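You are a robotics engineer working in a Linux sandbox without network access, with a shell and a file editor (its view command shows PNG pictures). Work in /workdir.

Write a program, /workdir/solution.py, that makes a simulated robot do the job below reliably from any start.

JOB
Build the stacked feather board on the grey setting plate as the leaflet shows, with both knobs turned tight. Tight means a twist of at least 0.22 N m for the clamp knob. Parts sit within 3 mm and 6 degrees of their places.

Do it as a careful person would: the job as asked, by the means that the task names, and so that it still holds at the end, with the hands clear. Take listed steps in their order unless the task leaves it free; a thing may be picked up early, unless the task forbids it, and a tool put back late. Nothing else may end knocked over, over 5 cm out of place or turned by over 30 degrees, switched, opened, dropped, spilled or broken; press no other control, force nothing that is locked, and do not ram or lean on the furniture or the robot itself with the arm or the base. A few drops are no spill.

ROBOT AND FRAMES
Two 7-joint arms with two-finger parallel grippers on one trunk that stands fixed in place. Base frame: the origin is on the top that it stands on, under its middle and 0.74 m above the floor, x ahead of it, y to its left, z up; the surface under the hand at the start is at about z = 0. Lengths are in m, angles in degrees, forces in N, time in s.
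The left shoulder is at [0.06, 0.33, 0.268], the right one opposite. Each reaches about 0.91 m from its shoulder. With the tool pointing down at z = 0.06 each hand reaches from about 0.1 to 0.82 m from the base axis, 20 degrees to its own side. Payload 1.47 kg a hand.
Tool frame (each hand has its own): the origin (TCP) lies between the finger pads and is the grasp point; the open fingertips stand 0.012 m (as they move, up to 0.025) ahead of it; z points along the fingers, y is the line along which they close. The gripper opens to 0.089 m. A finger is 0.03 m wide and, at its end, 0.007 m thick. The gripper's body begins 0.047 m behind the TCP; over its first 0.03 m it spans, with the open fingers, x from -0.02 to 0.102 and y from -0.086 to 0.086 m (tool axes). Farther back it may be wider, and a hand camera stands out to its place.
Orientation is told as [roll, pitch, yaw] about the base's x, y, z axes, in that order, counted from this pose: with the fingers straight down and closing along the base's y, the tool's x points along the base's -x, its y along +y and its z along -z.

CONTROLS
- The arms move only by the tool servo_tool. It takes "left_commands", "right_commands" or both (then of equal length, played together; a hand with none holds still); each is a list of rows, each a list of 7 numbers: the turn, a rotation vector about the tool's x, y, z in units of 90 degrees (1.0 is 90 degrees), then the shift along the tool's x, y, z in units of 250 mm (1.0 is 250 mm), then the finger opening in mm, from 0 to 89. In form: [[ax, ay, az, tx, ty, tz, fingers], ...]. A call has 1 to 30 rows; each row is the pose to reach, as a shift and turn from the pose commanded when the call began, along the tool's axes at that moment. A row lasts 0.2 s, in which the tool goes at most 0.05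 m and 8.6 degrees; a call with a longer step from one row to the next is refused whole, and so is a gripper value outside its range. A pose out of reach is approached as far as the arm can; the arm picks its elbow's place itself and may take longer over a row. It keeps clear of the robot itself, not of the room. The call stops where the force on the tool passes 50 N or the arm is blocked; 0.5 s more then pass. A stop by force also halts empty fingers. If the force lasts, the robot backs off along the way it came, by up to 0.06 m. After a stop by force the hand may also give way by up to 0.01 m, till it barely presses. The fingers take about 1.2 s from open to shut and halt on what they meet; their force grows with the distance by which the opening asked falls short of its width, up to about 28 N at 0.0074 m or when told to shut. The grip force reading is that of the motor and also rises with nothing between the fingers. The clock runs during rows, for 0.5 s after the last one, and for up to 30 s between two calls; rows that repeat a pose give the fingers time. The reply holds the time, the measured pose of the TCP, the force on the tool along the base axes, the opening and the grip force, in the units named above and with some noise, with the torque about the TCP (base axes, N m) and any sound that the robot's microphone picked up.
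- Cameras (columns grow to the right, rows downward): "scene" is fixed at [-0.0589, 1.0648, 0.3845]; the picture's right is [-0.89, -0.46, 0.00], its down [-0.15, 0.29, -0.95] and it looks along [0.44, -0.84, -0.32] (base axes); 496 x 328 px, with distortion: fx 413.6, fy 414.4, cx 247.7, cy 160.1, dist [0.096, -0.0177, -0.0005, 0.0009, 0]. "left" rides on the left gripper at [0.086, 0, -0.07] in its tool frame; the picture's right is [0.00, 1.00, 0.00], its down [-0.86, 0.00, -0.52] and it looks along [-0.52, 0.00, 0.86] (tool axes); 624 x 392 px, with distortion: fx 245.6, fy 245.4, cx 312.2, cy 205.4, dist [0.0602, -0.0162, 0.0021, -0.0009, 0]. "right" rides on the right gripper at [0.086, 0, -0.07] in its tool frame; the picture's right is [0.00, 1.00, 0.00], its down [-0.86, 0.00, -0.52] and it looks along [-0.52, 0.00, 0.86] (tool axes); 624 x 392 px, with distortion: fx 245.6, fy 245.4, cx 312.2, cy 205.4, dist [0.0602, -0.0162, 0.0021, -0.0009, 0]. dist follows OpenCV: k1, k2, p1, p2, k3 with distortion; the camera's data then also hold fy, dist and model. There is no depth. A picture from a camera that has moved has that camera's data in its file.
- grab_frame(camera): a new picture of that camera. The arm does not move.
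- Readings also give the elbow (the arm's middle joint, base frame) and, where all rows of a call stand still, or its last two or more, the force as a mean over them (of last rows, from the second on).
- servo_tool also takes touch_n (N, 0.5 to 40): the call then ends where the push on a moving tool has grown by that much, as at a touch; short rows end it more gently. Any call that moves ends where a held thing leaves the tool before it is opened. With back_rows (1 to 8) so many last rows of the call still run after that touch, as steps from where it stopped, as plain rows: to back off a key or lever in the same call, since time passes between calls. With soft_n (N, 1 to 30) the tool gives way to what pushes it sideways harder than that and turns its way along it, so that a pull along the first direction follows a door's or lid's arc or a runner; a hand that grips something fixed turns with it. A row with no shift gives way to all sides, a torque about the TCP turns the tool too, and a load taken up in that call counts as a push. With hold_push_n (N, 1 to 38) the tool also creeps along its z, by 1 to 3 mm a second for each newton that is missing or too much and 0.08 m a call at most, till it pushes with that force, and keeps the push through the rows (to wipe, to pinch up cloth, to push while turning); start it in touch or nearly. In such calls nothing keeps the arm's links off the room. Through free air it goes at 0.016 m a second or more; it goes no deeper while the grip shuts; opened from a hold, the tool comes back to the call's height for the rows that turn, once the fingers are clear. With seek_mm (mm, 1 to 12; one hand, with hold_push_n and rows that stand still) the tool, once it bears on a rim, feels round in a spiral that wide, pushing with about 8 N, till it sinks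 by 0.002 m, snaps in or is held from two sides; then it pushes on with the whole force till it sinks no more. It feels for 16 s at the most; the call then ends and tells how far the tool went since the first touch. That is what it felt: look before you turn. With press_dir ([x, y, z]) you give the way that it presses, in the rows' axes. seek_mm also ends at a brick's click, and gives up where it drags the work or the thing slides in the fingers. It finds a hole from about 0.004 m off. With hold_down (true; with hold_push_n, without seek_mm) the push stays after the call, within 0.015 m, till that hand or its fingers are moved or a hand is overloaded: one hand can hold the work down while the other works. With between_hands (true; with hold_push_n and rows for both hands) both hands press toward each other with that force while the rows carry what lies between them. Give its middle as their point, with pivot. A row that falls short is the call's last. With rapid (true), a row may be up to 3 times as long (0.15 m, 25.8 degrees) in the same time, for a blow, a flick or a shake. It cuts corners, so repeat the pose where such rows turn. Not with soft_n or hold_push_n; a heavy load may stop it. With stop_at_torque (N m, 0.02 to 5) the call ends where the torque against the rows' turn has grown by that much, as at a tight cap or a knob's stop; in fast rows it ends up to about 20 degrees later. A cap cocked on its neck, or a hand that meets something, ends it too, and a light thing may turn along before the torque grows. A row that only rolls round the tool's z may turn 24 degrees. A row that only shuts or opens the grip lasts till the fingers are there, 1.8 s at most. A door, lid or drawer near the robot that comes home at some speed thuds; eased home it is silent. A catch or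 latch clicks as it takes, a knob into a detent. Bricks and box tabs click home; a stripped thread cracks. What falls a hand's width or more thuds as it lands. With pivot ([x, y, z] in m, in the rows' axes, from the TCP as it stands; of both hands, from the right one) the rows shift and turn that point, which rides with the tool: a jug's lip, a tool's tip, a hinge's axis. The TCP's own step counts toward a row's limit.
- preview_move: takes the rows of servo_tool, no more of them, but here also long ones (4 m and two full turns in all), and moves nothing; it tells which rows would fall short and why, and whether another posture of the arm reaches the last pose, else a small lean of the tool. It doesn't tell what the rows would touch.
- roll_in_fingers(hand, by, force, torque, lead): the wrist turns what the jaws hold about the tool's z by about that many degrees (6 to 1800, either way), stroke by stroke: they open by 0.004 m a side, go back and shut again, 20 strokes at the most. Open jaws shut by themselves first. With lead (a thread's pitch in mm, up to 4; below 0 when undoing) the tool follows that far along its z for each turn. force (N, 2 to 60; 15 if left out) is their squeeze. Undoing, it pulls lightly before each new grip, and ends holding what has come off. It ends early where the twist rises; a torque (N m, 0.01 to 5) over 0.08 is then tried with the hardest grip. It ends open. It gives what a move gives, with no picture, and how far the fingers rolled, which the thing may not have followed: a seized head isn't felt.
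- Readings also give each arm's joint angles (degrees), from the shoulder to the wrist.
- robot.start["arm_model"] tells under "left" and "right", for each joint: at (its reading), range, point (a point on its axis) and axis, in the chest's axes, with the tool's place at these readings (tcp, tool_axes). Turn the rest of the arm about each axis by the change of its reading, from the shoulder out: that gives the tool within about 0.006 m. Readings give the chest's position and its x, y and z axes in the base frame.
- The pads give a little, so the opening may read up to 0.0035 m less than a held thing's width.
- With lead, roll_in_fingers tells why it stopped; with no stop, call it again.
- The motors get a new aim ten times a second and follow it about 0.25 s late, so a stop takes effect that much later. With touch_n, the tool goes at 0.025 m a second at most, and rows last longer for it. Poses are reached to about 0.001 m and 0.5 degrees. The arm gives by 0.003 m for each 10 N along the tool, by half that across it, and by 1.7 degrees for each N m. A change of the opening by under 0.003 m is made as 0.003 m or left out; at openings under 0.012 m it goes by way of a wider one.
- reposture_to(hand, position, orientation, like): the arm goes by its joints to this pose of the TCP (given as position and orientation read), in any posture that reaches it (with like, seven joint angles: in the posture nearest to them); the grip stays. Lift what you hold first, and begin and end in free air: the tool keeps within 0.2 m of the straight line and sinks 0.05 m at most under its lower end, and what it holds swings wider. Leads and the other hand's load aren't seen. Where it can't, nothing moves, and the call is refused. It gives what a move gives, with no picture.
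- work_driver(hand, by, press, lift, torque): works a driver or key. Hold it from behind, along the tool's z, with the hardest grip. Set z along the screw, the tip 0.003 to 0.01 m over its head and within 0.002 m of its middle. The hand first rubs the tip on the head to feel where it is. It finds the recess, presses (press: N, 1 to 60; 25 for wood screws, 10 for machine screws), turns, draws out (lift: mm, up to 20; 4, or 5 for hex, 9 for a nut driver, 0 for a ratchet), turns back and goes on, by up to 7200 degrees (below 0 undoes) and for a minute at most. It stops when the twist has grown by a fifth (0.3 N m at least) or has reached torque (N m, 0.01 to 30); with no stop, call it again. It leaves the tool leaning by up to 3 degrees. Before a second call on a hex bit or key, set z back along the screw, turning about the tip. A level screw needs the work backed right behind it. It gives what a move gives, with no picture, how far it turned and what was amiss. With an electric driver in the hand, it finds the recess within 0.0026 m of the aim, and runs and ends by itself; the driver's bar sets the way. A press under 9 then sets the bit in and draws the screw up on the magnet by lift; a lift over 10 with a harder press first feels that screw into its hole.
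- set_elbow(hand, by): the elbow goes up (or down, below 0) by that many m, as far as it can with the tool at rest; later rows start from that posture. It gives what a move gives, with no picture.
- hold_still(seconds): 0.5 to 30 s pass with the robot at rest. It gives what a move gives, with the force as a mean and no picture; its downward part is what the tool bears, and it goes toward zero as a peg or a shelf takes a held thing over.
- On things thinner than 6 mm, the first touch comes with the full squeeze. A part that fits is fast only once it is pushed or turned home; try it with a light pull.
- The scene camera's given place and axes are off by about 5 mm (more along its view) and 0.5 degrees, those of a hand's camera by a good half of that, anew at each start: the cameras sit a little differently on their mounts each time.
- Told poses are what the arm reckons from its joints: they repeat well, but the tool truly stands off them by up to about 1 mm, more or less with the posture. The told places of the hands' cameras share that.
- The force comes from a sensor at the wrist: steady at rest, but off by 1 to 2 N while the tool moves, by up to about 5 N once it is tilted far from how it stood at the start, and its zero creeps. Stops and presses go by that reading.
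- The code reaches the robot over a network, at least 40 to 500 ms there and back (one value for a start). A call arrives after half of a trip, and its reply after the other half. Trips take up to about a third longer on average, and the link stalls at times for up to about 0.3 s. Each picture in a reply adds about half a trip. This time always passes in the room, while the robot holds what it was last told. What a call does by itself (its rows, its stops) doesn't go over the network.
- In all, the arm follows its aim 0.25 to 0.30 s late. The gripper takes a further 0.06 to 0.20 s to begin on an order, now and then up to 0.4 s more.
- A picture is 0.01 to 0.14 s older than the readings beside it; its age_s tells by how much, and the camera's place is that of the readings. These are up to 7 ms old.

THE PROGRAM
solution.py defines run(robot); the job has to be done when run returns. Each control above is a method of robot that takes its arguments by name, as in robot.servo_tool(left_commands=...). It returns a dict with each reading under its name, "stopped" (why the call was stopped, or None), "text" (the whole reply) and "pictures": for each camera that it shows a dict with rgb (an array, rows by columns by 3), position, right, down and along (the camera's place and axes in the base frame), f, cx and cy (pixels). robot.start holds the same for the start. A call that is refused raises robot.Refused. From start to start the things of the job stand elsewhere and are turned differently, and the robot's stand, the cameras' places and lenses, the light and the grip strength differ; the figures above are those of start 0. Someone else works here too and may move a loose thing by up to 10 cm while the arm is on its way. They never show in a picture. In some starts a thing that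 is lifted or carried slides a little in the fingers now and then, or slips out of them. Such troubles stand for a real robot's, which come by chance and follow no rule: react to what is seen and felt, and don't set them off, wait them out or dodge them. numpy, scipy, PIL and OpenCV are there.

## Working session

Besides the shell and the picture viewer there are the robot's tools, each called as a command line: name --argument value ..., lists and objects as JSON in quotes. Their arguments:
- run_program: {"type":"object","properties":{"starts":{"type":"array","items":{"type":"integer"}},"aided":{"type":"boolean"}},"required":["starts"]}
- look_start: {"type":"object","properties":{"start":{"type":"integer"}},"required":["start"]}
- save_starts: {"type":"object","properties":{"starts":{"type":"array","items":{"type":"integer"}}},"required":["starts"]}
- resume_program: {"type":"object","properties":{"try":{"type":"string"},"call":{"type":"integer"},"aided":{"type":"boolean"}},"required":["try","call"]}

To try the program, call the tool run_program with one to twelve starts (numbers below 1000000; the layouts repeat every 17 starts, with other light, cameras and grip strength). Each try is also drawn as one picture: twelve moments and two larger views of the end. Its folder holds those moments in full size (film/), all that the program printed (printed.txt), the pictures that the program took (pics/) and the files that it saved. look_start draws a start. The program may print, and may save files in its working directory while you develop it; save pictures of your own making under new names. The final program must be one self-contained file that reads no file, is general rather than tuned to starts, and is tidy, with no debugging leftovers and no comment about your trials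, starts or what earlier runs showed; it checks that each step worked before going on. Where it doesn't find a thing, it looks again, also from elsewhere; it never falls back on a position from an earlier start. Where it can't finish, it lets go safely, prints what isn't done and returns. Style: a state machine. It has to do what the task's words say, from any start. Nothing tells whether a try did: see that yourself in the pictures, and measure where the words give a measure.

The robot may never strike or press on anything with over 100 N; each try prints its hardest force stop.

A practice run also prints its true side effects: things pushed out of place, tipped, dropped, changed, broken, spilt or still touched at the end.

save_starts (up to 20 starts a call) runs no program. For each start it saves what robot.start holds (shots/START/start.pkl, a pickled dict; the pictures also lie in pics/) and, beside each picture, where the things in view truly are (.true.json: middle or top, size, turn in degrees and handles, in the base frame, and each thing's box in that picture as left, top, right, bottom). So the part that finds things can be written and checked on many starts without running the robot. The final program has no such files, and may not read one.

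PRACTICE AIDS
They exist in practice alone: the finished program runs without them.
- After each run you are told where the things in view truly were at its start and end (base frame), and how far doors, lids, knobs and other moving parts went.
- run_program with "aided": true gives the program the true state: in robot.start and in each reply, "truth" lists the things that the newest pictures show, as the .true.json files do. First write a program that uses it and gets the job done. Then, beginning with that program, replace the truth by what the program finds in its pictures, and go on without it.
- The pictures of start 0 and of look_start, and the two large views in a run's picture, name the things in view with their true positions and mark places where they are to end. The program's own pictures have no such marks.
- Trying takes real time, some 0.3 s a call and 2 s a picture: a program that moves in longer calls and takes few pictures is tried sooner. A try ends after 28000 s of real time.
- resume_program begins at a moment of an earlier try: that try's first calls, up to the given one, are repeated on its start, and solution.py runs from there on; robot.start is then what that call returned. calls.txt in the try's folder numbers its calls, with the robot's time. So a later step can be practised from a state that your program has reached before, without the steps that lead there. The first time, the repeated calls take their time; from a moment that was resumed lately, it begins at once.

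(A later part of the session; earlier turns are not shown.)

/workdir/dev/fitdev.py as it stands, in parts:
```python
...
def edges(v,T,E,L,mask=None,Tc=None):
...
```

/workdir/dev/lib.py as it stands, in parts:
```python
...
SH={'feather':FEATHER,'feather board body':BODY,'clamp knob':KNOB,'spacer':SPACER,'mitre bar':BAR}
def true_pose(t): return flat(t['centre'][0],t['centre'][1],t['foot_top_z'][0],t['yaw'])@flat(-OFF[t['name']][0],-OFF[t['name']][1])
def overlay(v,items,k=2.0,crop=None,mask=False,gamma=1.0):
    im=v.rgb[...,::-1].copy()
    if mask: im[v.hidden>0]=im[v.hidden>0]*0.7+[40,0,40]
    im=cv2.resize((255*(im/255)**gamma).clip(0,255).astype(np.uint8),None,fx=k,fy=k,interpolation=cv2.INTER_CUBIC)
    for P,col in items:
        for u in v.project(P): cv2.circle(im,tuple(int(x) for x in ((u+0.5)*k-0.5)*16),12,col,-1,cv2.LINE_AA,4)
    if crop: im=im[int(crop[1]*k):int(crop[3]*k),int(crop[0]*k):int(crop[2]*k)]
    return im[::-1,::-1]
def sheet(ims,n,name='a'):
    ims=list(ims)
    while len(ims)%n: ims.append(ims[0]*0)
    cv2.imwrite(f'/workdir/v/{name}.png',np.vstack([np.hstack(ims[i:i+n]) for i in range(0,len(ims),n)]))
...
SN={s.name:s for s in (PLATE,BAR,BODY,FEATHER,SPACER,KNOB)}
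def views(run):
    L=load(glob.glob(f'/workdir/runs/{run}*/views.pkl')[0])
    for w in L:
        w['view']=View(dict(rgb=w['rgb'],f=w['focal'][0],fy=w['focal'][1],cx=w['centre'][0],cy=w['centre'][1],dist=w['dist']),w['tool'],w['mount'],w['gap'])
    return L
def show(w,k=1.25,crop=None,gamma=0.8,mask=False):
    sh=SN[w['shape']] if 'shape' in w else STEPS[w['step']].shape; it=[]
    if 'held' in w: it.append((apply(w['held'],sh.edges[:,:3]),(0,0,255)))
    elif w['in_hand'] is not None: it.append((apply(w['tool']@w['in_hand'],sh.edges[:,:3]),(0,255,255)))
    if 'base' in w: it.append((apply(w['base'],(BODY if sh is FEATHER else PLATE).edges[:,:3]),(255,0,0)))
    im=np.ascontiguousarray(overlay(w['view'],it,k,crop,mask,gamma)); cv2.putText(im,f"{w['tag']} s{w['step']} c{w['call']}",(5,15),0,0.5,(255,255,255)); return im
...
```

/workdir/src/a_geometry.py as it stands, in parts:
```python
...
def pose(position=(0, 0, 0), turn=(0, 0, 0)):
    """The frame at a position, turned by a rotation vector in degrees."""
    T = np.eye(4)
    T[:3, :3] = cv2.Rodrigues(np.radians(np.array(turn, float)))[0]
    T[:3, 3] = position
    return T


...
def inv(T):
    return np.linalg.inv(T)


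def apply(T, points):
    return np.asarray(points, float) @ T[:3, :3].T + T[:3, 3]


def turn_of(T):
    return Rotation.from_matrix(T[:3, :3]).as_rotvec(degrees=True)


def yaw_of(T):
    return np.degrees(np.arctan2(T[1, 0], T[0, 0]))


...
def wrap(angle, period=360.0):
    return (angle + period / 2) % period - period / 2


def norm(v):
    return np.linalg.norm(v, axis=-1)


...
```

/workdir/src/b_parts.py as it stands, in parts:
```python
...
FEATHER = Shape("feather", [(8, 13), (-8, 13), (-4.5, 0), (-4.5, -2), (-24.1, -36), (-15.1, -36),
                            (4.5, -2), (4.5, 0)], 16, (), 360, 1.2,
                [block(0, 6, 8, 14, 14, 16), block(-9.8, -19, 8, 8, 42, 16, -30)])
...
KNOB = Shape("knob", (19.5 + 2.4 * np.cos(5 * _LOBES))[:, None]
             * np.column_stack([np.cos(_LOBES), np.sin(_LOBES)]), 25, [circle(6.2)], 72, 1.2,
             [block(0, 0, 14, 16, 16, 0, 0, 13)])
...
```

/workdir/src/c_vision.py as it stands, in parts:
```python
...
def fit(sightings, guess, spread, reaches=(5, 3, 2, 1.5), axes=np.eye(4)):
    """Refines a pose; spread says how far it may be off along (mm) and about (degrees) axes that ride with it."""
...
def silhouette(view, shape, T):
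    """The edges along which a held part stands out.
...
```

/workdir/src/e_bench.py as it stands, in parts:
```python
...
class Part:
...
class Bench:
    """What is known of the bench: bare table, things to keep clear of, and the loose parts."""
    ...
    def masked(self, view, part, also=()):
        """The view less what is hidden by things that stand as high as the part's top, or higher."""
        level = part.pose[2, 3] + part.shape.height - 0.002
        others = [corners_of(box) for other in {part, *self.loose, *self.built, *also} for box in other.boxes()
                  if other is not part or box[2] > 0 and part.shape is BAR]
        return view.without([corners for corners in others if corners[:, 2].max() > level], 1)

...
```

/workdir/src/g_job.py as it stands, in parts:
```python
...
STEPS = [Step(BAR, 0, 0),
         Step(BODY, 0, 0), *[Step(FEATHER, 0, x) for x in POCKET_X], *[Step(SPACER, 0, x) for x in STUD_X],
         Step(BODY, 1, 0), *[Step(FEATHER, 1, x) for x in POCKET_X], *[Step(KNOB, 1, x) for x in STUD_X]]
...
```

```bash
cd /workdir; ls -l --time-style=full-iso runs/025*/solution.py runs/025*/log.txt runs/025*/survey.pkl runs/024*/log.txt | awk '{print $7,$9}'; sed -n '1,60p;148,212p' runs/025_start1/log.txt | grep -v -e "^   plate" -e lowered| sed 's/  */ /g; s/\[ /[/g' | cut -c1-120
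```

```text
17:57:22.348016565 runs/024_start0/log.txt
18:31:07.356101977 runs/025_start1/log.txt
18:07:53.082496135 runs/025_start1/solution.py
18:09:03.177937721 runs/025_start1/survey.pkl
18:40:18.508125224 runs/025_start2/log.txt
18:07:53.198127958 runs/025_start2/solution.py
18:08:41.892045227 runs/025_start2/survey.pkl
18:27:59.102006397 runs/025_start3/log.txt
18:07:52.411449225 runs/025_start3/solution.py
18:08:54.847432383 runs/025_start3/survey.pkl
calibrated left 9 [86.47 1.14 -75.32] [334.86 270.38] -89.97990651285389 0.9623250807319699
calibrated right 5 [83.52 0.88 -67.75] [334.41 270.81] -89.9483261762247 0.9659863945578231
Counter({'feather': 10, 'body': 2, 'spacer': 2, 'knob': 2, 'mitre bar': 1})
[choose call 39 t 70]
 (0, 0) mitre bar [462.71 310.61] left [6. -8. 0. 135. 0. 52. -79.] gap 28 lean 0
 see mitre bar [0.46 0.31] d 0.3 seen 0.96 match 1.00
 close [0.11 0.21] -0.0 0.70 0.99
 gap 18.7 [-0.02 -0.12 0. ] [-0.25 0.4 0.01]
 base [0.38 0.02 -0.59] [0. 0. -0.06] 0.42 0.85
 held [-0.36 0.33 -0. ] [-0. -0. -0.] 0.22 1.00
 enter (0, 0) [0.13 -0.21 -4.61] [-0.1 -0.1 -0.3] False
 level False [0.1 1.7 -0.7]
 check mitre bar [0.2 -0.08 0. ] [0. 0. 0.04] 0.93 1.00
[choose call 70 t 124]
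 (0, 0) body [422.08 523.44] left [-31. -12. 0. 140. 0. 52. -130.] gap 32 lean 0
 see body [0.42 0.52] d 0.2 seen 0.96 match 1.00
 close [-0.24 -0.48] -0.0 0.83 0.97
 gap 32.8 [-0.29 0.35 -0.19] [-0.15 0.23 0.27]
 base [0.24 -0.03 -0.28] [0. 0. 0.02] 0.24 0.52
 held [0.26 0.12 0. ] [-0. -0. 0.] 0.65 0.72
 enter (0, 0) [-0.37 -0.11 -4.06] [0. 0.1 -0.1] False
 check body [-0.09 -0.29 0. ] [0. 0. -0.18] 0.85 1.00
[choose call 94 t 156]
 (0, -56.0) feather [382.13 -89.81] left [50. 12. 0. 111. -0. 56. -67.] gap 36 lean 0
 see feather [0.38 -0.09] d 0.4 seen 1.00 match 0.95
 close [0.44 -0.1 ] -0.3 1.00 0.79
 gap 8.2 [-0.23 -0.27 -0.06] [-0.25 0.28 -0.12]
 base [1.09 -0.15 0. ] [0. 0. 0.04] 0.48 0.86
 held [0.27 0.58 -0. ] [-0. 0. -0.] 0.84 0.81
 enter (0, 0) [-0.04 -0.29 -3.74] [0.1 -0.1 0.1] False
 check body [0.4 -0.51 0. ] [0. 0. -0.19] 0.58 0.99
 check feather [0.03 -0.01 0. ] [0. 0. 0.08] 0.68 1.00
[choose call 118 t 188]
 (0, -24.0) feather [464.01 -59.65] left [41. 20. 0. 101. -0. 59. -84.] gap 18 lean 0
 see feather [0.46 -0.06] d 0.2 seen 1.00 match 0.95
 close [0.31 0.43] 0.0 1.00 0.78
 gap 8.2 [-0.19 -0.28 -0.26] [0.03 0.2 -0.17]
 base [0.51 -0. 0.51] [0. 0. 0.09] 0.58 0.86
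 held [0.52 0.55 0. ] [-0. -0. 0.] 0.84 0.81
 enter (0, 0) [-0.03 -0.21 -4.59] [0.5 -0.2 0.8] False
 check body [0.25 -0.48 0. ] [0. 0. -0.25] 0.64 0.99
 check feather [-0.26 0.27 0. ] [0. 0. 0.13] 0.68 1.00
[choose call 145 t 223]
 (0, 8.0) feather [471.57 130.29] left [23. 3. 0. 123. 0. 54. -110.] gap 27 lean 0
 see feather [0.47 0.13] d 0.2 seen 1.00 match 0.92
 close [-0.2 -0.34] -0.3 1.00 0.74
 gap 8.2 [-0.01 0.15 -0.26] [0.1 0.12 -0.12]
 base [0.35 -0.16 0.28] [0. 0. 0.12] 0.64 0.86
 held [0.35 0.48 0. ] [0. -0. 0.] 0.84 0.81
 enter (0, 0) [0.23 0.18 -4.54] [0. -0.5 0.3] False
 check feather [0.11 0.06 0. ] [0. 0. 0.53] 0.68 1.00
[choose call 351 t 498]
 (1, 8.0) feather [334.64 53.28] left [144. 28. -104. 132. 32. 60. 150.] gap 38 lean 0
 see feather [0.33 0.05] d 0.7 seen 1.00 match 1.00
 close [0.42 -0.02] 0.3 1.00 0.98
 gap 8.2 [0.11 0.36 0.44] [-0.07 0.38 -0.59]
carry: it found no way there; nothing moved
[recover call 365 t 515]
 see feather [0.33 0.05] d 0.7 seen 1.00 match 1.00
[choose call 374 t 526]
 (1, 8.0) feather [335.09 53.76] right [51. 3. 0. 123. 0. 54. -77.] gap 38 lean 0
 see feather [0.34 0.05] d 0.8 seen 1.00 match 1.00
 close [-0.24 -0.18] 0.2 1.00 1.00
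 gap 8.2 [0.33 -0.28 0.14] [-0.23 0.11 0.2 ]
 base [0. 0.48 0.5 ] [0. 0. 0.2] 0.57 0.77
 held [0.41 0.45 0. ] [-0. -0. -0.] 0.84 0.89
 enter (0, 0) [0.03 -0.37 -4.16] [0.1 0.1 0. ] False
 check body [-0.59 -0.02 0. ] [0. 0. -0.68] 0.63 0.83
 check feather [0.26 0.66 0. ] [0. 0. -0.28] 0.68 0.97
[choose call 404 t 571]
 None feather [224.39 351.26] left [33. -64. -31. 165. -25. 92. -166.] gap 14 lean 15
approach: it found no way there; nothing moved
[recover call 408 t 578]
[choose call 410 t 579]
 None feather [224.39 351.26] left [33. -64. -31. 165. -25. 92. -166.] gap 14 lean 15
approach: it found no way there; nothing moved
[recover call 411 t 579]
[choose call 413 t 581]
 None feather [224.39 351.26] left [33. -64. -31. 165. -25. 92. -166.] gap 14 lean 15
approach: it found no way there; nothing moved
[recover call 414 t 581]
[choose call 416 t 582]
 None feather [224.39 351.26] left [-84. -64. 30. 166. 38. 102. 21.] gap 12 lean 28
 see feather [0.22 0.35] d 0.2 seen 1.00 match 0.98
 close [-0.24 -1.19] 0.3 1.00 0.06
 gap 0.0 [-0.02 0.41 24.32] [-0.28 0.75 -0.21]
take: the fingers did not close on the feather
[recover call 426 t 595]
[choose call 429 t 600]
 None feather [224.32 351.1 ] left [33. -64. -31. 165. -25. 92. -166.] gap 13 lean 15
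approach: it found no way there; nothing moved
[recover call 431 t 602]
[choose call 433 t 603]
 None feather [224.32 351.1 ] left [-83. -64. 30. 166. 38. 102. 21.] gap 12 lean 28
 see feather [0.22 0.35] d 3.6 seen 1.00 match 0.11
approach: the feather is not where it was
[recover call 436 t 607]
[choose call 438 t 609]
 None feather [605.53 42.44] left [31. 52. -0. 47. -8. 93. -31.] gap 25 lean 15
 see feather [0.61 0.04] d 0.6 seen 1.00 match 1.00
 close [0.36 -0.05] 0.3 1.00 1.00
 gap 8.2 [0.44 -0.47 0.62] [-0.16 0.85 -0.38]
take: the fingers did not close on the feather
[recover call 449 t 624]
[choose call 452 t 628]
 None feather [605.2 42.89] right [29. 45. -1. 62. 16. 73. 85.] gap 25 lean 15
 see feather [0.61 0.04] d 1.5 seen 1.00 match 0.10
approach: the feather is not where it was
[recover call 460 t 644]
[choose call 462 t 646]
 None feather [611.07 58.72] left [28. 36. 0. 76. -0. 68. -35.] gap 6 lean 0
 see feather [0.61 0.06] d 0.4 seen 1.00 match 1.00
 close [-0.44 -0.03] 0.3 0.92 0.87
```

```bash
cd /workdir; f(){ grep -v -e "^   plate" -e lowered -e "^   see"| sed 's/  */ /g; s/\[ /[/g' | cut -c1-${W:-130}; }; sed -n '250,303p' runs/025_start1/log.txt | f; echo; sed -n '218,258p' runs/025_start3/log.txt | f
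```

```text
 (1, -78.0) knob [632.36 -31.9 ] left [32. 47. -0. 58. -0. 75. -123.] gap 45 lean 0
 close [0.12 0.38] 0.2 1.00 0.69
 gap 42.1 [0.25 0.09 0.32] [0.02 0.11 -0.62]
 base [0.27 0.31 -0.3 ] [0. 0. -0.02] 0.04 1.00
 held [-0.89 0.43 -0. ] [0. 0. -0.] 1.00 0.97
 enter (0, 0) [0.13 0.1 -4.1 ] [-0.1 -0.4 -0.1] False
[start_thread call 594 t 843]
 knob z 91.40239893282568 [-2.3 -26.9 -1.2 160.8 -0.8 46.2 -92.8]
 twisted [0.5 0.9 -0.6] [0.16 -0.18 0.01] None
 axis [-0.08 -0.07 -0.39] [349.34 348.28 91.02] (np.float64(1.0), np.float64(0.6307692307692307))
 stroke [0.11 0.66 -0.57] [1.8 1.3 -0.7] [-0.04 -0.23 0. ] 42.1 [349.4 347.4 123.7] -175 False
 stroke [0.14 0.7 -0.39] [0.1 5.3 -0.9] [0.09 -0.17 -0.01] 42.1 [349.7 347.8 124. ] -176 False
 stroke [-0.42 0.84 -0.29] [-0.5 7.9 -0.9] [0.15 -0.13 0.03] 42.1 [349.7 348.3 124.9] -176 False
 stroke [0. 0.45 -0.49] [-0.3 12.7 1.7] [0.18 -0.07 0.01] 42.1 [349.7 348.6 125.2] -176 False
 stroke [0.07 0.67 -0.49] [-0.2 16. 3.2] [0.25 -0.14 0.04] 42.1 [350. 349. 126.4] -176 False
 stroke [0.09 0.47 -0.44] [-1. 17.7 4.6] [0.22 -0.08 0.05] 42.1 [349.6 349.1 126.8] -176 False
 stroke [0.16 0.44 -0.49] [-1.1 2.6 -2. ] [-0.11 -0.07 -0.04] 42.1 [348.9 348.2 125.1] -140 True
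 twist 0.07 twist 0.01 twist 0.07 twist 0.05 twist 0.08 twist 0.07 twist 0.06 twist 0.05 twist 0.04 twist 0.03 stroke [0.06 0.72 -
 stroke [-0.11 0.64 -0.55] [0. 9.5 -0.5] [0.1 -0.11 0.01] 42.1 [349.4 348. 125.9] -176 False
 stroke [0.15 0.94 -0.89] [-0.5 11.6 1. ] [0.14 -0.12 -0.02] 42.5 [349.7 348. 127. ] -176 False
 stroke [-0.1 0.68 -0.85] [0.2 15.1 2.5] [0.32 -0.18 0.03] 42.1 [349.8 348.9 128.3] -176 False
 stroke [-0.05 0.3 -0.26] [-1.6 3.3 -2.4] [-0.12 -0.04 -0.03] 42.5 [349.3 348.9 127.5] -156 True
 twist 0.05 twist 0.06 twist 0.04 twist 0.04 twist 0.05 twist 0.05 twist 0.04 twist 0.06 twist 0.07 twist 0.06 stroke [0.05 0.38 0
 stroke [-0.59 1.03 0.99] [-0.2 0. -0.4] [-0.07 -0.06 -0.02] 0.0 [346.4 335. 134.7] -175 False
 stroke [-0.09 0.53 0.28] [0. 0.7 -0.7] [-0.07 -0.03 -0.03] 0.0 [346.5 333. 134.2] -176 False
 stroke [-0.22 0.66 -0.48] [-0.1 0.8 -0.7] [-0.11 -0.06 -0.02] 0.0 [346.5 333. 134.6] -176 False
screw: the knob does not get tight
[recover call 685 t 1065]
[choose call 687 t 1067]
 (1, -78.0) knob [349.23 348.52] left [-3. -35. -0. 153. -0. 63. -57.] gap 36 lean 0
approach: the knob is not where it was
[recover call 691 t 1071]
[choose call 693 t 1073]
 None knob [161.71 234.45] left [82. -64. -31. 165. -23. 91. 19.] gap 24 lean 15
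 close [-0.47 0.63] 0.7 1.00 0.56
 gap 42.1 [0.22 -0.13 0.34] [0.15 0.89 -0.77]
[choose call 712 t 1097]
 (1, -78.0) knob [299.92 99.99] left [44. -23. -0. 149. -0. 53. -99.] gap 19 lean 0
 close [-0.47 0.02] 0.2 1.00 0.63
 gap 42.1 [0.51 -0.1 -0.28] [-0.21 0.53 -0.51]
 base [0.12 0.44 -0.26] [0. 0. 0.01] 0.04 0.85
 held [-0.83 0.52 -0. ] [-0. -0. 0.] 1.00 0.72
 enter (0, 0) [0.95 -0.39 2.89] [0.8 0.2 -24.1] True
[start_thread call 737 t 1129]
 knob z 100.99341824888171 [-1.9 -28.7 -1.8 160.6 -0.9 47.4 -92.8]
 twisted [-0.2 0.6 -0.7] [-0.09 -0.07 -0.02] None
 axis [-0.37 -0.34 -0.07] [350.21 347.78 100.92] (np.float64(1.0), np.float64(0.12307692307692308))
start_thread: the knob is not on its stud
Not done: knob, knob

 axis [-0.95 -0.38 -0.43] [350.13 248.24 90.86] (np.float64(1.0), np.float64(0.6384615384615384))
 stroke [0.28 -0.18 -0.01] [0.5 0.3 -0.1] [-0.02 0. 0.04] 42.2 [350.4 248.4 123.3] 103 False
 stroke [0.24 -0.39 -0.12] [0.4 -0.6 0. ] [0.05 0.04 0.02] 42.2 [350.2 247.9 122.3] 104 False
 stroke [0.28 -0.27 -0.2 ] [0.4 -0.5 -0.3] [0.04 0.01 0.01] 42.2 [350.4 248. 121.9] 104 False
 stroke [0.25 -0.3 -0.15] [-0.4 -0.7 2.4] [0.03 0. 0.04] 42.2 [350.5 247.9 121.3] 104 False
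 stroke [0.25 -0.22 -0.12] [0.5 -0.3 -0.3] [0.05 0.04 0.02] 42.2 [350.2 248.2 120.5] 104 False
 stroke [0.21 -0.21 -0.08] [0.1 -0.3 -0.2] [0. 0.02 0.01] 42.2 [350.1 248.1 119.3] 104 False
 stroke [0.26 -0.16 -0.01] [0.3 -0.1 -0.1] [0.05 0.03 0. ] 42.2 [350.5 248. 118.5] 104 False
 stroke [0.19 -0.27 -0.11] [0.2 -0.3 -0.4] [0.02 0. 0.01] 42.2 [350.7 247.8 117.9] 104 False
 stroke [0.33 -0.22 -0.13] [0.5 0.2 -0.4] [0.04 0.01 0.03] 42.2 [349.7 248.2 117.2] 103 False
 stroke [0.22 -0.41 -0.1 ] [0. -0.5 0.1] [0.03 -0.02 -0.09] 42.2 [350.4 248.3 116.9] 7 True
 twist 0.11 twist 0.20 twist 0.20 twist 0.32 twist 0.18 twist 0.43 plate [0.33 -0.26 -0.5 ] [0. 0. -0.03] 0.13 1.00
 check body [0.42 -0.15 0. ] [0. 0. -0.78] 0.46 0.93
 check knob [0. 0.01 0. ] [0. 0. -2.29] 1.00 0.43
[choose call 530 t 773]
 (1, 78.0) knob [429.93 -203.16] right [19. -11. 0. 139. 0. 52. -77.] gap 45 lean 0
 close [0.12 -0.51] 0.0 1.00 0.68
 gap 42.2 [0.02 -0.44 0.52] [0.36 -0.27 -0.04]
 base [0.38 0.56 0.37] [0. 0. 0.03] 0.13 1.00
 held [-0.86 0.16 -0. ] [-0. -0. 0.] 1.00 0.55
 enter (0, 0) [0.3 0.03 -4.1 ] [-0.1 0.1 0.3] False
[start_thread call 548 t 794]
 knob z 91.49931130020533 [52. 15. 3.7 116. -1.1 48.9 -105.5]
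 twisted [-1.7 -2.7 1.1] [0.05 0.03 0.05] None
 axis [-0.14 -0.1 0.06] [351.11 92.21 91.56] (np.float64(1.0), np.float64(0.5615384615384615))
 stroke [0.35 -0.17 0.01] [-2.7 -0.7 0.6] [-0.01 -0.01 0.02] 42.2 [350.7 92.7 123.8] 104 False
 stroke [0.02 -0.78 0.8 ] [-0.5 1.6 2.4] [0.02 0.03 0.03] 42.2 [350.5 92.7 123. ] 104 False
 stroke [0.27 -0.14 -0.04] [-2.9 1. -0.1] [0.02 0.02 0.03] 42.2 [350.2 93.1 122.1] 103 False
 stroke [0.34 -0.16 -0.14] [-2.5 0.8 -0.3] [-0.01 0.08 0.03] 42.2 [350.5 92.7 121.4] 104 False
 stroke [0.29 -0.3 -0.13] [-3.3 -1.7 0.1] [0.03 -0.04 0.04] 42.2 [350.6 92.8 120.5] 104 False
 stroke [0.03 -0.26 -0.08] [0.5 -0.3 -0.1] [0.05 0.04 0. ] 42.2 [350.8 92.2 119.2] 104 False
 stroke [0.2 -0.28 0.03] [-2.9 0.8 -0.4] [0.06 0.05 0.01] 42.2 [350.4 93. 118.7] 103 False
 stroke [0.35 -0.45 -0.13] [-2.8 0.5 -0.1] [0.01 0.01 0.02] 42.2 [350.3 93. 118.3] 104 False
 stroke [0.4 -0.37 0.07] [-0.2 -0.4 -0.1] [0.03 0.02 -0.01] 42.2 [350.7 92.6 116.9] 104 False
 stroke [0.43 -0.31 -0.07] [0. 0.2 0.5] [0.01 0. -0.1 ] 42.2 [351.2 92.4 117.2] 4 True
 twist 0.16 twist 0.18 twist 0.23 twist 0.19 twist 0.40 plate [0.09 -0.13 0.07] [0. 0. -0.02] 0.04 1.00
 check body [0.52 0.12 0. ] [0. 0. -1.07] 0.52 0.83
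 check knob [0.27 0.07 0. ] [0. 0. -1.34] 1.00 0.32
[choose call 605 t 938]
The feather board is built.
```

```bash
cd /workdir; f(){ grep -v -e "^   plate" -e lowered | sed 's/  */ /g; s/\[ /[/g' | cut -c1-${W:-110}; }; sed -n '14,58p;162,240p' runs/025_start2/log.txt | grep -v -e "^   base" -e choose | f; sed -n '74,84p;180,186p' runs/025_start3/log.txt | f
```

```text
 check mitre bar [0.61 0.04 0. ] [0. 0. 0.04] 0.93 1.00
 (0, 0) body [393.39 673.53] left [-49. 1. 0. 126. 0. 53. -136.] gap 41 lean 0
 see body [0.39 0.67] d 0.2 seen 0.96 match 0.99
 close [-0.21 0.3 ] -0.1 0.84 0.85
 gap 32.8 [0.66 0.1 0.01] [-0.28 -0.23 0.46]
 held [-0.11 -0.05 0. ] [0. -0. -0.] 0.63 0.26
 enter (0, 0) [-0.26 0.34 -3.74] [-0.1 -0.3 0.1] False
 held [0.15 -0.05 -0. ] [0. -0. 0.] 0.64 0.23
 enter (0.9, 0) [-0.29 0.17 -4.34] [0. -0.5 -0.6] False
 held [-0.05 -0.13 0. ] [-0. 0. -0.] 0.64 0.25
 enter (-0.9, 0) [0.37 0.2 -3.84] [0. 0. 0.] False
 held [0.02 0.08 0. ] [-0. -0. 0.] 0.63 0.25
 enter (1.8, 0) [2.12 0.39 -0.62] [-0.5 0.6 4.1] False
 held [0.37 -0.06 0. ] [0. 0. 0.] 0.65 0.23
 enter (-1.8, 0) [0.19 -0.43 -4.1 ] [0.1 -0.8 0.3] False
 held [0.42 0.52 -0. ] [-0. 0. 0.] 0.61 0.16
 enter (2.7, 0) [0.24 0. 0.31] [-0.1 0.1 0. ] True
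 held [-0.19 0.35 0. ] [-0. 0. 0.] 0.64 0.42
 enter (-2.7, 0) [0.47 -0.97 -2.4 ] [-0.1 -1.7 -0.4] True
 held [-0.06 -0.35 -0. ] [0. -0. -0.] 0.65 0.46
enter: the body does not go in
[recover call 131 t 245]
 see body [0.39 0.67] d 0.4 seen 0.96 match 0.99
 (0, 0) body [144.03 500.08] left [-116. -72. 38. 166. 37. 83. -64.] gap 41 lean 0
 see body [0.14 0.5 ] d 1.0 seen 0.97 match 0.95
 close [-0.26 -0.08] 0.0 0.83 0.88
 gap 32.8 [-0.01 -0.02 0.21] [0.17 -0.08 0.18]
 held [0.44 0.07 0. ] [0. 0. 0.] 0.67 0.63
 enter (0, 0) [-0.19 0.45 -4.16] [0.1 0.4 -0.2] False
 check body [-0.04 0.42 0. ] [0. 0. -0.04] 0.81 0.98
 (1, -56.0) feather [220.44 214.5 ] left [-1. -72. 38. 166. 37. 83. 67.] gap 35 lean 0
 see feather [0.22 0.21] d 0.5 seen 1.00 match 0.99
 close [0.07 0.26] -0.3 1.00 0.89
 gap 0.0 [-0.29 0.4 20.74] [0.12 0.93 0.25]
take: the fingers did not close on the feather
[recover call 402 t 667]
 (1, -56.0) feather [215.37 -86.12] left [73. -0. 0. 127. 0. 53. 96.] gap 38 lean 0
 see feather [0.22 -0.09] d 0.5 seen 1.00 match 1.00
 close [0.48 0.15] -0.1 1.00 0.82
 gap 8.0 [0.25 0.17 -0.36] [0.16 0.93 0.32]
 held [2.19 0.44 0. ] [-0. 0. -0.] 0.92 0.71
 enter (0, 0) [-0.66 -0.22 -2.52] [0.3 0.5 -0.6] True
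 held [0.07 0.03 0. ] [-0. 0. -0.] 0.92 0.71
 enter (0, 0) [-0.75 -0.11 -1.71] [0.7 -0.1 -0.3] True
 held [0. 0. 0.] [0. 0. 0.] 0.92 0.78
 enter (0.6, 0) [-0.12 -0.26 1.05] [0.8 0. -0.5] True
 held [-0.02 -0.05 0. ] [-0. 0. -0.] 0.92 0.74
 enter (-0.6, 0) [0.25 0.19 1.15] [0.2 -0.2 0.1] True
 held [-0.05 -0.03 0. ] [-0. -0. -0.] 0.92 0.71
 enter (0, 0.6) [0.07 -0. 0.95] [0.3 -0.4 0.1] True
 held [0.03 0.08 -0. ] [0. 0. 0.] 0.92 0.72
 enter (0, -0.6) [-0.14 -0.08 0.71] [0.3 -0.2 0.2] True
 held [0.09 -0.03 -0. ] [0. -0. -0.] 0.92 0.69
 enter (1, 0.5) [-0.66 0.18 0.39] [0.7 0.2 -0.5] True
 held [0.36 0.04 0. ] [-0. 0. 0.] 0.90 0.70
 enter (-1, -0.5) [-0.36 0.09 1.09] [0.5 -0.4 -0.3] True
 held [-0.13 0. -0. ] [-0. 0. 0.] 0.90 0.67
 enter (1, -0.5) [0.26 0.35 -3.71] [-0.3 0.2 0.9] False
 held [-0.06 -0.19 0. ] [-0. 0. -0.] 0.90 0.70
 enter (-1, 0.5) [-0.29 0.18 1.99] [1.8 -0.5 -1.3] True
 held [-0.34 0.12 0. ] [0. -0. 0.] 0.92 0.71
enter: the feather does not go in
[recover call 500 t 806]
 see feather [0.22 -0.09] d 3.5 seen 1.00 match 1.00
 (1, -56.0) feather [220.92 214.75] left [-1. -72. 38. 166. 37. 83. 67.] gap 34 lean 0
 see feather [0.22 0.21] d 0.3 seen 1.00 match 0.97
 close [0.45 0.43] -0.2 1.00 0.79
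 gap 0.0 [0.08 -0.07 20.84] [0.13 0.84 0.56]
take: the fingers did not close on the feather
[recover call 519 t 836]
 (1, -56.0) feather [212.02 -87.19] left [73. -0. 0. 127. 0. 53. 96.] gap 38 lean 0
 see feather [0.21 -0.09] d 0.3 seen 1.00 match 1.00
 close [0.65 0.92] -0.2 1.00 0.81
 gap 8.0 [-0.09 0.19 -0.06] [0.08 0.65 0.62]
 held [0.46 0.14 -0. ] [0. 0. 0.] 0.86 0.76
 enter (0, 0) [-0.11 0.04 -4.76] [0. 0. -0.2] False
 check body [0.74 -1.09 0. ] [0. 0. -0.19] 0.54 0.76
 check feather [-0.22 0.46 0. ] [0. 0. 0.64] 0.68 1.00
 (1, -24.0) feather [220.68 214.86] left [-1. -72. 38. 166. 37. 83. 67.] gap 33 lean 0
 see feather [0.22 0.21] d 0.1 seen 1.00 match 0.98
 close [0.47 1.01] -0.3 1.00 0.77
 gap 0.0 [-0.22 -0.32 19.94] [0.19 0.61 0.82]
take: the fingers did not close on the feather
[recover call 555 t 889]
 (1, -24.0) feather [220.74 214.73] left [-13. -71. 35. 167. 43. 89. 54.] gap 15 lean 12
 see feather [0.22 0.21] d 0.1 seen 1.00 match 0.98
 close [0.38 0.45] 0.2 1.00 0.84
 check feather [-0.02 0.98 0. ] [0. 0. 0.44] 0.66 0.99
[choose call 186 t 254]
 (0, 72.0) feather [342.25 -16.42] left [53. 4. -0. 123. -0. 54. 144.] gap 23 lean 0
 see feather [0.34 -0.02] d 0.7 seen 1.00 match 1.00
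 close [0.29 0.24] 0.8 1.00 0.16
 gap 0.0 [0.02 -0.12 0.04] [-0.2 0.07 0.31]
take: the fingers did not close on the feather
[recover call 195 t 266]
[choose call 198 t 270]
 (0, 72.0) feather [495.06 166.08] left [18. 6. -0. 120. -0. 54. -129.] gap 11 lean 0
 see feather [0.5 0.17] d 1.1 seen 1.00 match 1.00
 check feather [0.44 1.46 0. ] [0. 0. 1.21] 0.64 0.82
[choose call 399 t 534]
 None feather [180.69 228.5 ] left [-7. -71. 36. 165. 29. 98. 159.] gap 6 lean 15
approach: it found no way there; nothing moved
[recover call 402 t 540]
[choose call 404 t 541]
 None feather [180.69 228.5 ] left [-7. -71. 36. 165. 29. 98. 159.] gap 6 lean 15
```

```bash
cd /workdir; sed -n '19,34p' runs/025_start2/log.txt | sed 's/  */ /g' | cut -c1-100; cd dev; cat > s.py <<'E'
from lib import *
A=views('025_start2'); B=views('025_start3'); C=views('025_start1')
def near(L,tag,c): return min((w for w in L if w['tag']==tag),key=lambda w:abs(w['call']-c))
W=[near(A,'lineup',84),near(A,'lineup',420),near(B,'close',192),near(C,'close',420),near(C,'approach',435),near(C,'close',445),near(C,'recover',450),near(C,'approach',459),near(A,'gripped',412)]
sheet([show(w,1.0,(60,0,564,340),0.7) for w in W],3)
for L,name in ((A,2),(B,3),(C,1)):
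  for w in L:
    if w['tag'] in('gripped','lifted','lineup') and w['truth'] and w['in_hand'] is not None:
        sh=SN[w['shape']] if 'shape' in w else STEPS[w['step']].shape
        T=w['tool']@w['in_hand']
        c=[t for t in w['truth'] if SH.get(t['name']) is sh]
        if not c: continue
        t=min(c,key=lambda t:norm(true_pose(t)[:3,3]-T[:3,3]))
        d=w['in_hand'][:3,:3]@(inv(T)@true_pose(t))[:3,3]*1000
        if norm(d)>2 and sh is not KNOB or t['tilt']>1: print(name,w['tag'],w['call'],sh.name,d.round(1),t['tilt'],round(wrap(t['yaw']-yaw_of(T),sh.period or 1)))
E
OMP_NUM_THREADS=1 python s.py
```

```text
 gap 32.8 [0.66 0.1 0.01] [-0.28 -0.23 0.46]
 base [-0.17 -0.89 1.23] [0. 0. 0.03] 0.24 0.81
 held [-0.11 -0.05 0. ] [ 0. -0. -0.] 0.63 0.26
 enter (0, 0) [-0.26 0.34 -3.74] [-0.1 -0.3 0.1] False
 lowered [0.09 0.48 4.2 ] [ 0. 0. -1.8] True
 base [-0.36 -0.2 0.05] [0. 0. 0.2] 0.24 0.98
 held [ 0.15 -0.05 -0. ] [ 0. -0. 0.] 0.64 0.23
 enter (0.9, 0) [-0.29 0.17 -4.34] [ 0. -0.5 -0.6] False
 lowered [-0.34 -0.69 4. ] [-0.3 1.3 -1.6] True
 base [-0.47 -0.13 0.26] [0. 0. 0.23] 0.24 0.99
 held [-0.05 -0.13 0. ] [-0. 0. -0.] 0.64 0.25
 enter (-0.9, 0) [ 0.37 0.2 -3.84] [0. 0. 0.] False
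 lowered [-0.08 1.15 3.7 ] [ 0. 0. -2.] True
 base [-0.29 -0.64 0.55] [0. 0. 0.29] 0.23 0.96
 held [0.02 0.08 0. ] [-0. -0. 0.] 0.63 0.25
 enter (1.8, 0) [ 2.12 0.39 -0.62] [-0.5 0.6 4.1] False
2 lineup 69 body [-0.  -0.6  5.9] 1 0
2 lineup 76 body [-0.4 -0.3  4.5] 0 0
2 lineup 84 body [-0.4 -0.2  4.8] 0 0
2 lineup 94 body [-0.7  0.2  4.5] 0 0
2 lineup 108 body [-0.4 -1.   4.7] 5 0
2 lineup 119 body [-1.   0.4  3.4] 2 0
2 lineup 124 body [-1.3 -1.1  2.9] 2 0
2 lineup 131 body [-0.8 -1.   2.3] 2 0
2 lifted 134 body [-1.2 -0.2  2.2] 2 0
2 lineup 421 feather [-0.3 -0.   6.5] 7 -1
2 lineup 428 feather [-1.9 -0.1  7. ] 7 -1
2 lineup 440 feather [-2.3 -0.5  7.1] 7 -1
2 lineup 446 feather [-2.5 -0.7  7.7] 7 -1
2 lineup 453 feather [-2.  -0.4  7.3] 7 -1
2 lineup 459 feather [-2.3 -1.   6.5] 7 -1
2 lineup 467 feather [-2.3  0.1  7.7] 7 -1
2 lineup 473 feather [-2.2 -0.4  7.5] 7 -1
2 lineup 479 feather [-2.6 -1.2  6.5] 7 -1
2 lineup 489 feather [-2.4 -0.3  6.3] 7 -1
2 lineup 500 feather [-2.9  0.4  7.1] 7 -1
2 lifted 503 feather [-2.4 -0.1  6.7] 7 -1
2 lifted 872 knob [0.1 0.1 0.6] 2 1
2 lineup 875 knob [-0.3  1.2  1. ] 2 1
```

View /workdir/v/a.png

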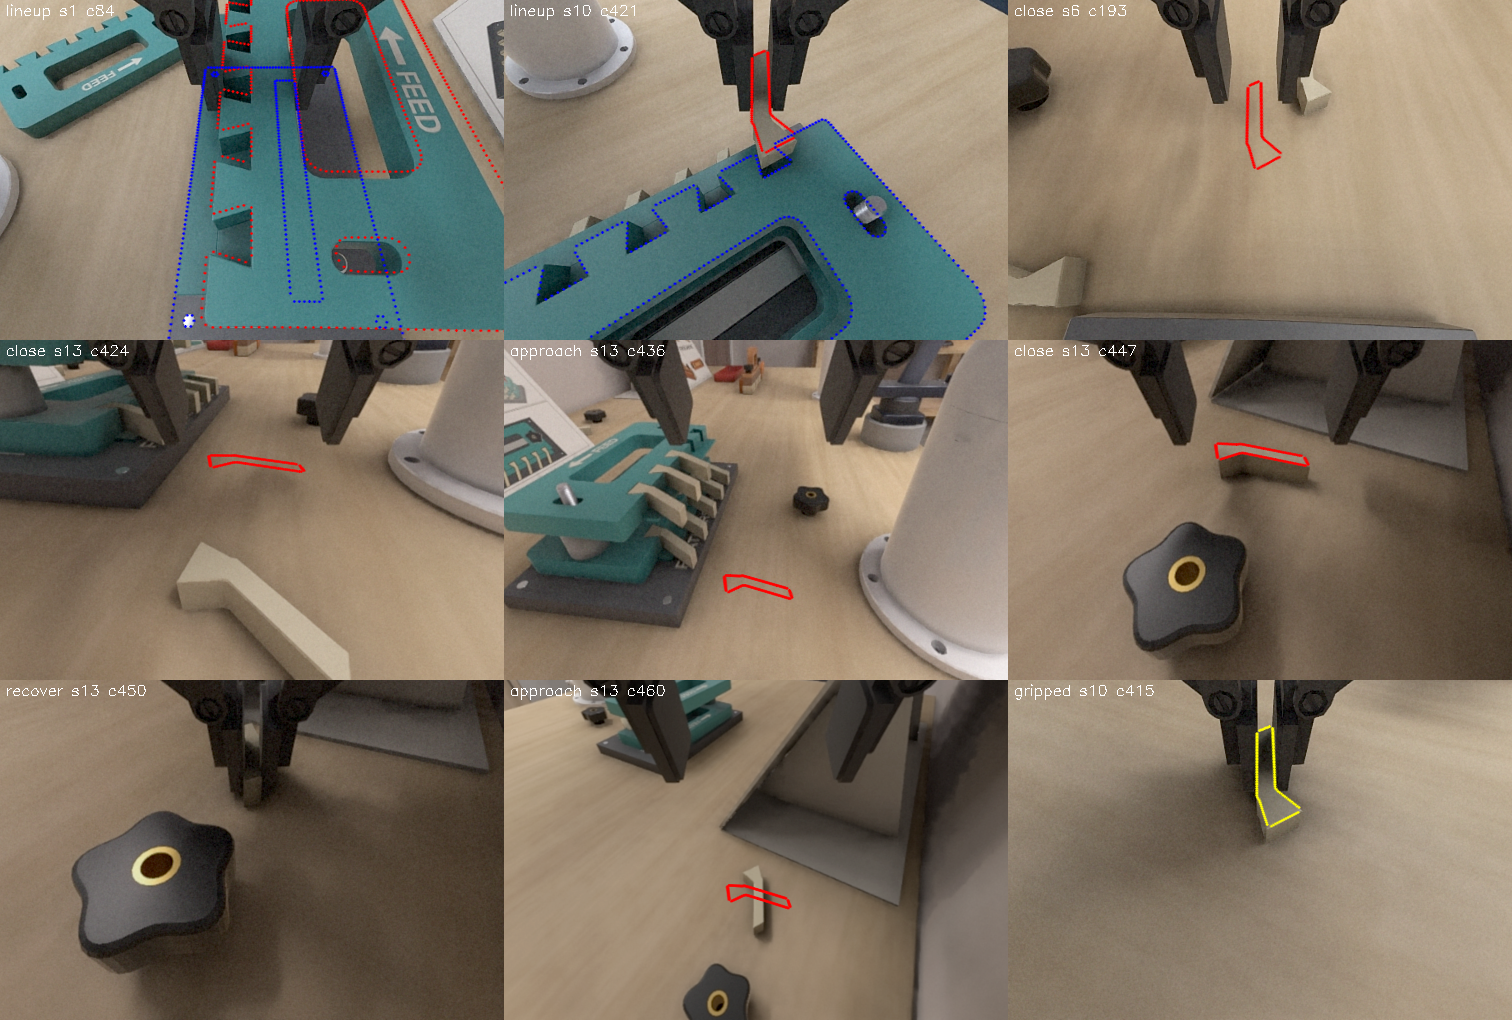

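```bash
cd /workdir/dev; cat > slide.py <<'E'
from lib import *
import sys
runs=sys.argv[1:] or ['025_start1','025_start2','025_start3','018','022']
for r in runs:
  last=None
  for w in views(r):
    if w['tag']=='gripped' or w['tag']=='lifted': last=None
    if w['tag']=='lineup' and last!=w['step']:
        last=w['step']; sh=STEPS[w['step']].shape; v=w['view']; g=w['tool']@w['in_hand']
        ax=inv(w['in_hand'])
        b=Bench.__new__(Bench); b.loose=[]; b.built=[]
        seen=b.masked(v,Part(sh,g))
        S=[(seen,e) for e in silhouette(v,sh,g)]
        out=''
        for spread,reaches in (((2,1,0,0,0,0),(7,5,3,2.5)),((3,1,4,0,4,0),(12,8,5,3,2.5,2))):
            f=fit(S,g,spread,reaches,ax); d=w['in_hand']@inv(g)@f.pose@ax
            lead=w['in_hand'][:3,:3]@(inv(g)@f.pose)[:3,3]*1000
            out+=' | %5.1f %5.1f %5.1f r%5.1f m%.2f'%(*lead,turn_of(d)[1],f.match)
        print(r[-6:],w['call'],sh.name[:4],out)
E
OMP_NUM_THREADS=1 python slide.py | sort -k3,3 -s
```

```text
start1 85 body  |   0.3   0.4  -0.0 r -0.0 m0.90 |   0.3   0.4  -0.0 r  0.1 m0.91
start1 295 body  |   0.0   0.9  -0.0 r -0.0 m0.60 |   0.1   0.4  -0.4 r  0.3 m0.92
start2 69 body  |   0.0  -0.0   0.0 r -0.0 m0.30 |   0.6  -0.1   4.7 r  0.0 m0.87
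start2 155 body  |   0.4  -0.0  -0.0 r  0.0 m0.70 |   0.4   0.1   0.2 r -0.3 m0.91
start2 384 body  |   0.5  -0.0   0.0 r -0.0 m0.81 |   0.5   0.1   0.2 r -0.2 m0.92
start3 78 body  |  -0.1   0.4  -0.0 r -0.0 m0.89 |  -0.1   0.4  -0.1 r -0.1 m0.92
start3 294 body  |   0.6   0.5  -0.0 r -0.0 m0.64 |   0.5   0.5  -0.3 r -0.3 m0.76
018 384 body  |   0.7  -0.2   0.0 r -0.0 m0.77 |   0.7  -0.1  -0.1 r  0.0 m0.77
start1 110 feat  |   0.3   0.6   0.0 r  0.0 m0.81 |   1.2   0.8  -1.4 r  1.4 m0.92
start1 133 feat  |   0.3   0.5   0.0 r -0.0 m0.81 |   1.3   0.9  -1.4 r  1.5 m0.89
start1 160 feat  |   0.2   0.5   0.0 r -0.0 m0.79 |   1.1   0.7  -1.3 r  1.3 m0.94
start1 183 feat  |   0.1   0.4  -0.0 r  0.0 m0.77 |   1.0   0.7  -1.3 r  1.4 m0.85
start1 209 feat  |  -0.0   0.6   0.0 r  0.0 m0.83 |   0.9   0.8  -1.6 r  1.0 m0.88
start1 318 feat  |  -0.4   0.7  -0.0 r  0.0 m0.85 |   0.4   0.8  -1.3 r  1.0 m0.94
start1 341 feat  |  -0.1   0.7   0.0 r  0.0 m0.72 |   0.9   0.8  -1.7 r  1.3 m0.98
start1 393 feat  |   0.2   0.5  -0.0 r -0.0 m0.76 |   1.0   0.5  -1.3 r  1.5 m0.92
start1 500 feat  |   0.1   0.7   0.0 r  0.0 m0.79 |   0.9   0.8  -1.1 r  1.7 m0.85
start1 556 feat  |  -0.5   0.7   0.0 r  0.0 m0.75 |   0.4   0.7  -1.5 r  1.4 m0.80
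start2 180 feat  |   0.4   0.1  -0.0 r -0.0 m0.91 |   0.8   0.3  -0.5 r  0.8 m0.92
start2 208 feat  |   1.0   0.1   0.0 r -0.0 m0.91 |   1.4   0.3  -0.5 r  0.8 m0.87
start2 235 feat  |   0.7   0.1   0.0 r  0.0 m0.83 |   1.3   0.3  -0.7 r  1.2 m0.92
start2 261 feat  |   1.3   0.1   0.0 r -0.0 m0.89 |   1.5   0.2  -0.2 r  1.1 m0.91
start2 290 feat  |   1.0   0.1   0.0 r  0.0 m0.93 |   1.4   0.3  -0.1 r  1.6 m0.93
start2 421 feat  |   1.8  -0.9   0.0 r  0.0 m0.62 |   5.3   0.6  -5.6 r  3.4 m0.83
start2 538 feat  |   0.8   0.1   0.0 r  0.0 m0.87 |   1.4   0.3  -0.7 r  1.4 m0.91
start2 574 feat  |   1.6  -0.0   0.0 r -0.0 m0.86 |   2.1   0.2  -0.6 r  0.8 m0.86
start2 620 feat  |   0.9   0.1   0.0 r  0.0 m0.93 |   1.1   0.2  -0.0 r  1.1 m0.96
start2 662 feat  |   0.5   0.2  -0.0 r -0.0 m0.93 |   1.0   0.3  -0.6 r  1.1 m0.96
start2 708 feat  |   1.1   0.1   0.0 r  0.0 m0.89 |   1.6   0.3  -0.5 r  1.3 m0.93
start3 102 feat  |   0.6   0.5  -0.0 r -0.0 m0.87 |   1.4   0.6  -1.0 r  1.5 m0.94
start3 125 feat  |   0.8   0.4   0.0 r -0.0 m0.83 |   1.6   0.6  -0.8 r  1.4 m0.92
start3 150 feat  |   0.8   0.5   0.0 r  0.0 m0.85 |   1.4   0.6  -0.6 r  1.7 m0.92
start3 174 feat  |   0.2   0.6   0.0 r  0.0 m0.80 |   0.9   0.6  -0.8 r  1.5 m0.98
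start3 213 feat  |   0.2   0.6  -0.0 r  0.0 m0.84 |   0.9   0.7  -0.8 r  1.2 m0.92
start3 317 feat  |   0.3   0.6   0.0 r -0.0 m0.86 |   0.7   0.7  -0.3 r  1.4 m0.88
start3 342 feat  |  -0.4   0.6  -0.0 r  0.0 m0.82 |   0.3   0.6  -1.0 r  1.3 m0.88
start3 367 feat  |   0.7   0.3   0.0 r  0.0 m0.72 |   1.4   0.3  -0.9 r  2.0 m0.91
start3 390 feat  |  -0.7   0.3  -0.0 r  0.0 m0.80 |   0.1   0.3  -1.3 r  1.0 m0.90
start3 444 feat  |   0.1   0.2   0.0 r  0.0 m0.85 |   0.7   0.3  -1.0 r  1.1 m0.92
018 412 feat  |   0.0   0.0   0.0 r -0.0 m0.72 |   0.8   0.2  -1.0 r  1.9 m0.84
018 438 feat  |   0.1   0.1   0.0 r -0.0 m0.67 |   1.3   0.3  -1.7 r  1.9 m0.84
022 460 feat  |   0.0  -0.0   0.0 r -0.0 m0.67 |   1.3   0.3  -1.8 r  1.9 m0.84
022 497 feat  |   0.5  -0.2   0.0 r -0.0 m0.75 |   1.9   0.3  -1.8 r  1.6 m0.83
022 543 feat  |   0.3   0.3  -0.0 r  0.0 m0.80 |   0.9   0.4  -0.9 r  1.8 m0.96
start1 591 knob  |  -0.6   0.3  -0.0 r  0.0 m0.88 |  -2.9   0.4   2.7 r  1.0 m0.72
start1 727 knob  |  -0.6   0.5  -0.0 r -0.0 m0.71 |  -2.1   0.5   2.4 r  1.8 m0.77
start2 741 knob  |  -0.6   0.1   0.0 r  0.0 m0.60 |   5.6   0.3  -0.1 r 15.8 m0.37
start2 875 knob  |   0.4  -0.1   0.0 r -0.0 m0.98 |   2.2  -1.3   2.0 r  6.5 m0.25
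start2 912 knob  |  -0.2   0.1   0.0 r -0.0 m0.57 |   3.4   1.8   1.2 r 12.0 m0.54
start3 467 knob  |  -1.3   0.3   0.0 r  0.0 m0.57 |   2.7   2.1   1.3 r 13.2 m0.58
start3 545 knob  |  -1.2   0.1   0.0 r -0.0 m0.60 |   3.9   2.1   0.1 r 12.4 m0.51
022 568 knob  |  -0.8   0.6  -0.0 r -0.0 m0.75 |   0.9   0.6  -0.3 r  3.0 m0.98
start1 56 mitr  |  -0.3   0.3   0.0 r -0.0 m1.00 |  -0.6   0.3  -1.9 r -1.7 m1.00
start2 40 mitr  |   1.0   0.0   0.0 r  0.0 m0.88 |   0.5   0.0  -0.5 r -1.2 m1.00
start3 51 mitr  |  -0.4   0.1   0.0 r -0.0 m1.00 |  -0.7   0.2  -0.1 r -0.7 m0.95
start1 234 spac  |  -0.6   0.4   0.0 r  0.0 m0.95 |  -0.6   0.4  -0.1 r -0.2 m0.98
start1 267 spac  |  -0.0   0.3   0.0 r  0.0 m0.97 |   0.0   0.3  -0.1 r -0.6 m0.97
start2 313 spac  |   1.1  -0.0   0.0 r -0.0 m0.96 |   0.9  -0.0   0.1 r -0.1 m0.97
start2 356 spac  |   0.6  -0.0  -0.0 r  0.0 m0.94 |   0.6   0.0  -0.1 r -0.1 m0.94
start3 247 spac  |  -0.1   0.4   0.0 r  0.0 m0.96 |   0.1   0.4  -0.2 r -0.4 m0.96
start3 271 spac  |   0.7   0.4   0.0 r  0.0 m0.93 |   0.8   0.4   0.0 r  0.6 m0.95
018 357 spac  |  -0.2   0.1   0.0 r -0.0 m0.95 |  -0.0   0.1  -0.3 r -0.3 m0.96
```

```bash
cd /workdir/dev; cat > s.py <<'E'
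from lib import *
A=views('025_start2'); B=views('025_start3'); C=views('025_start1')
def near(L,tag,c): return min((w for w in L if w['tag']==tag),key=lambda w:abs(w['call']-c))
W=[near(A,'gripped',415),near(A,'lifted',417),near(A,'lineup',421),near(A,'lineup',538),near(C,'gripped',100),near(C,'lineup',110),near(B,'gripped',380),near(B,'lineup',390)]
ims=[]
for w in W:
    T=w['tool']@w['in_hand']; v=w['view']
    e=FEATHER.edges[:,:3]
    ims.append(np.ascontiguousarray(overlay(v,[(apply(T,e[::2]),(0,0,255))],3.0,(250,200,370,360),gamma=0.7)))
    cv2.putText(ims[-1],f"{w['tag']} {w['call']}",(5,15),0,0.5,(255,255,255))
sheet(ims,4)
E
OMP_NUM_THREADS=1 python s.py
```

```text
(no output)
```

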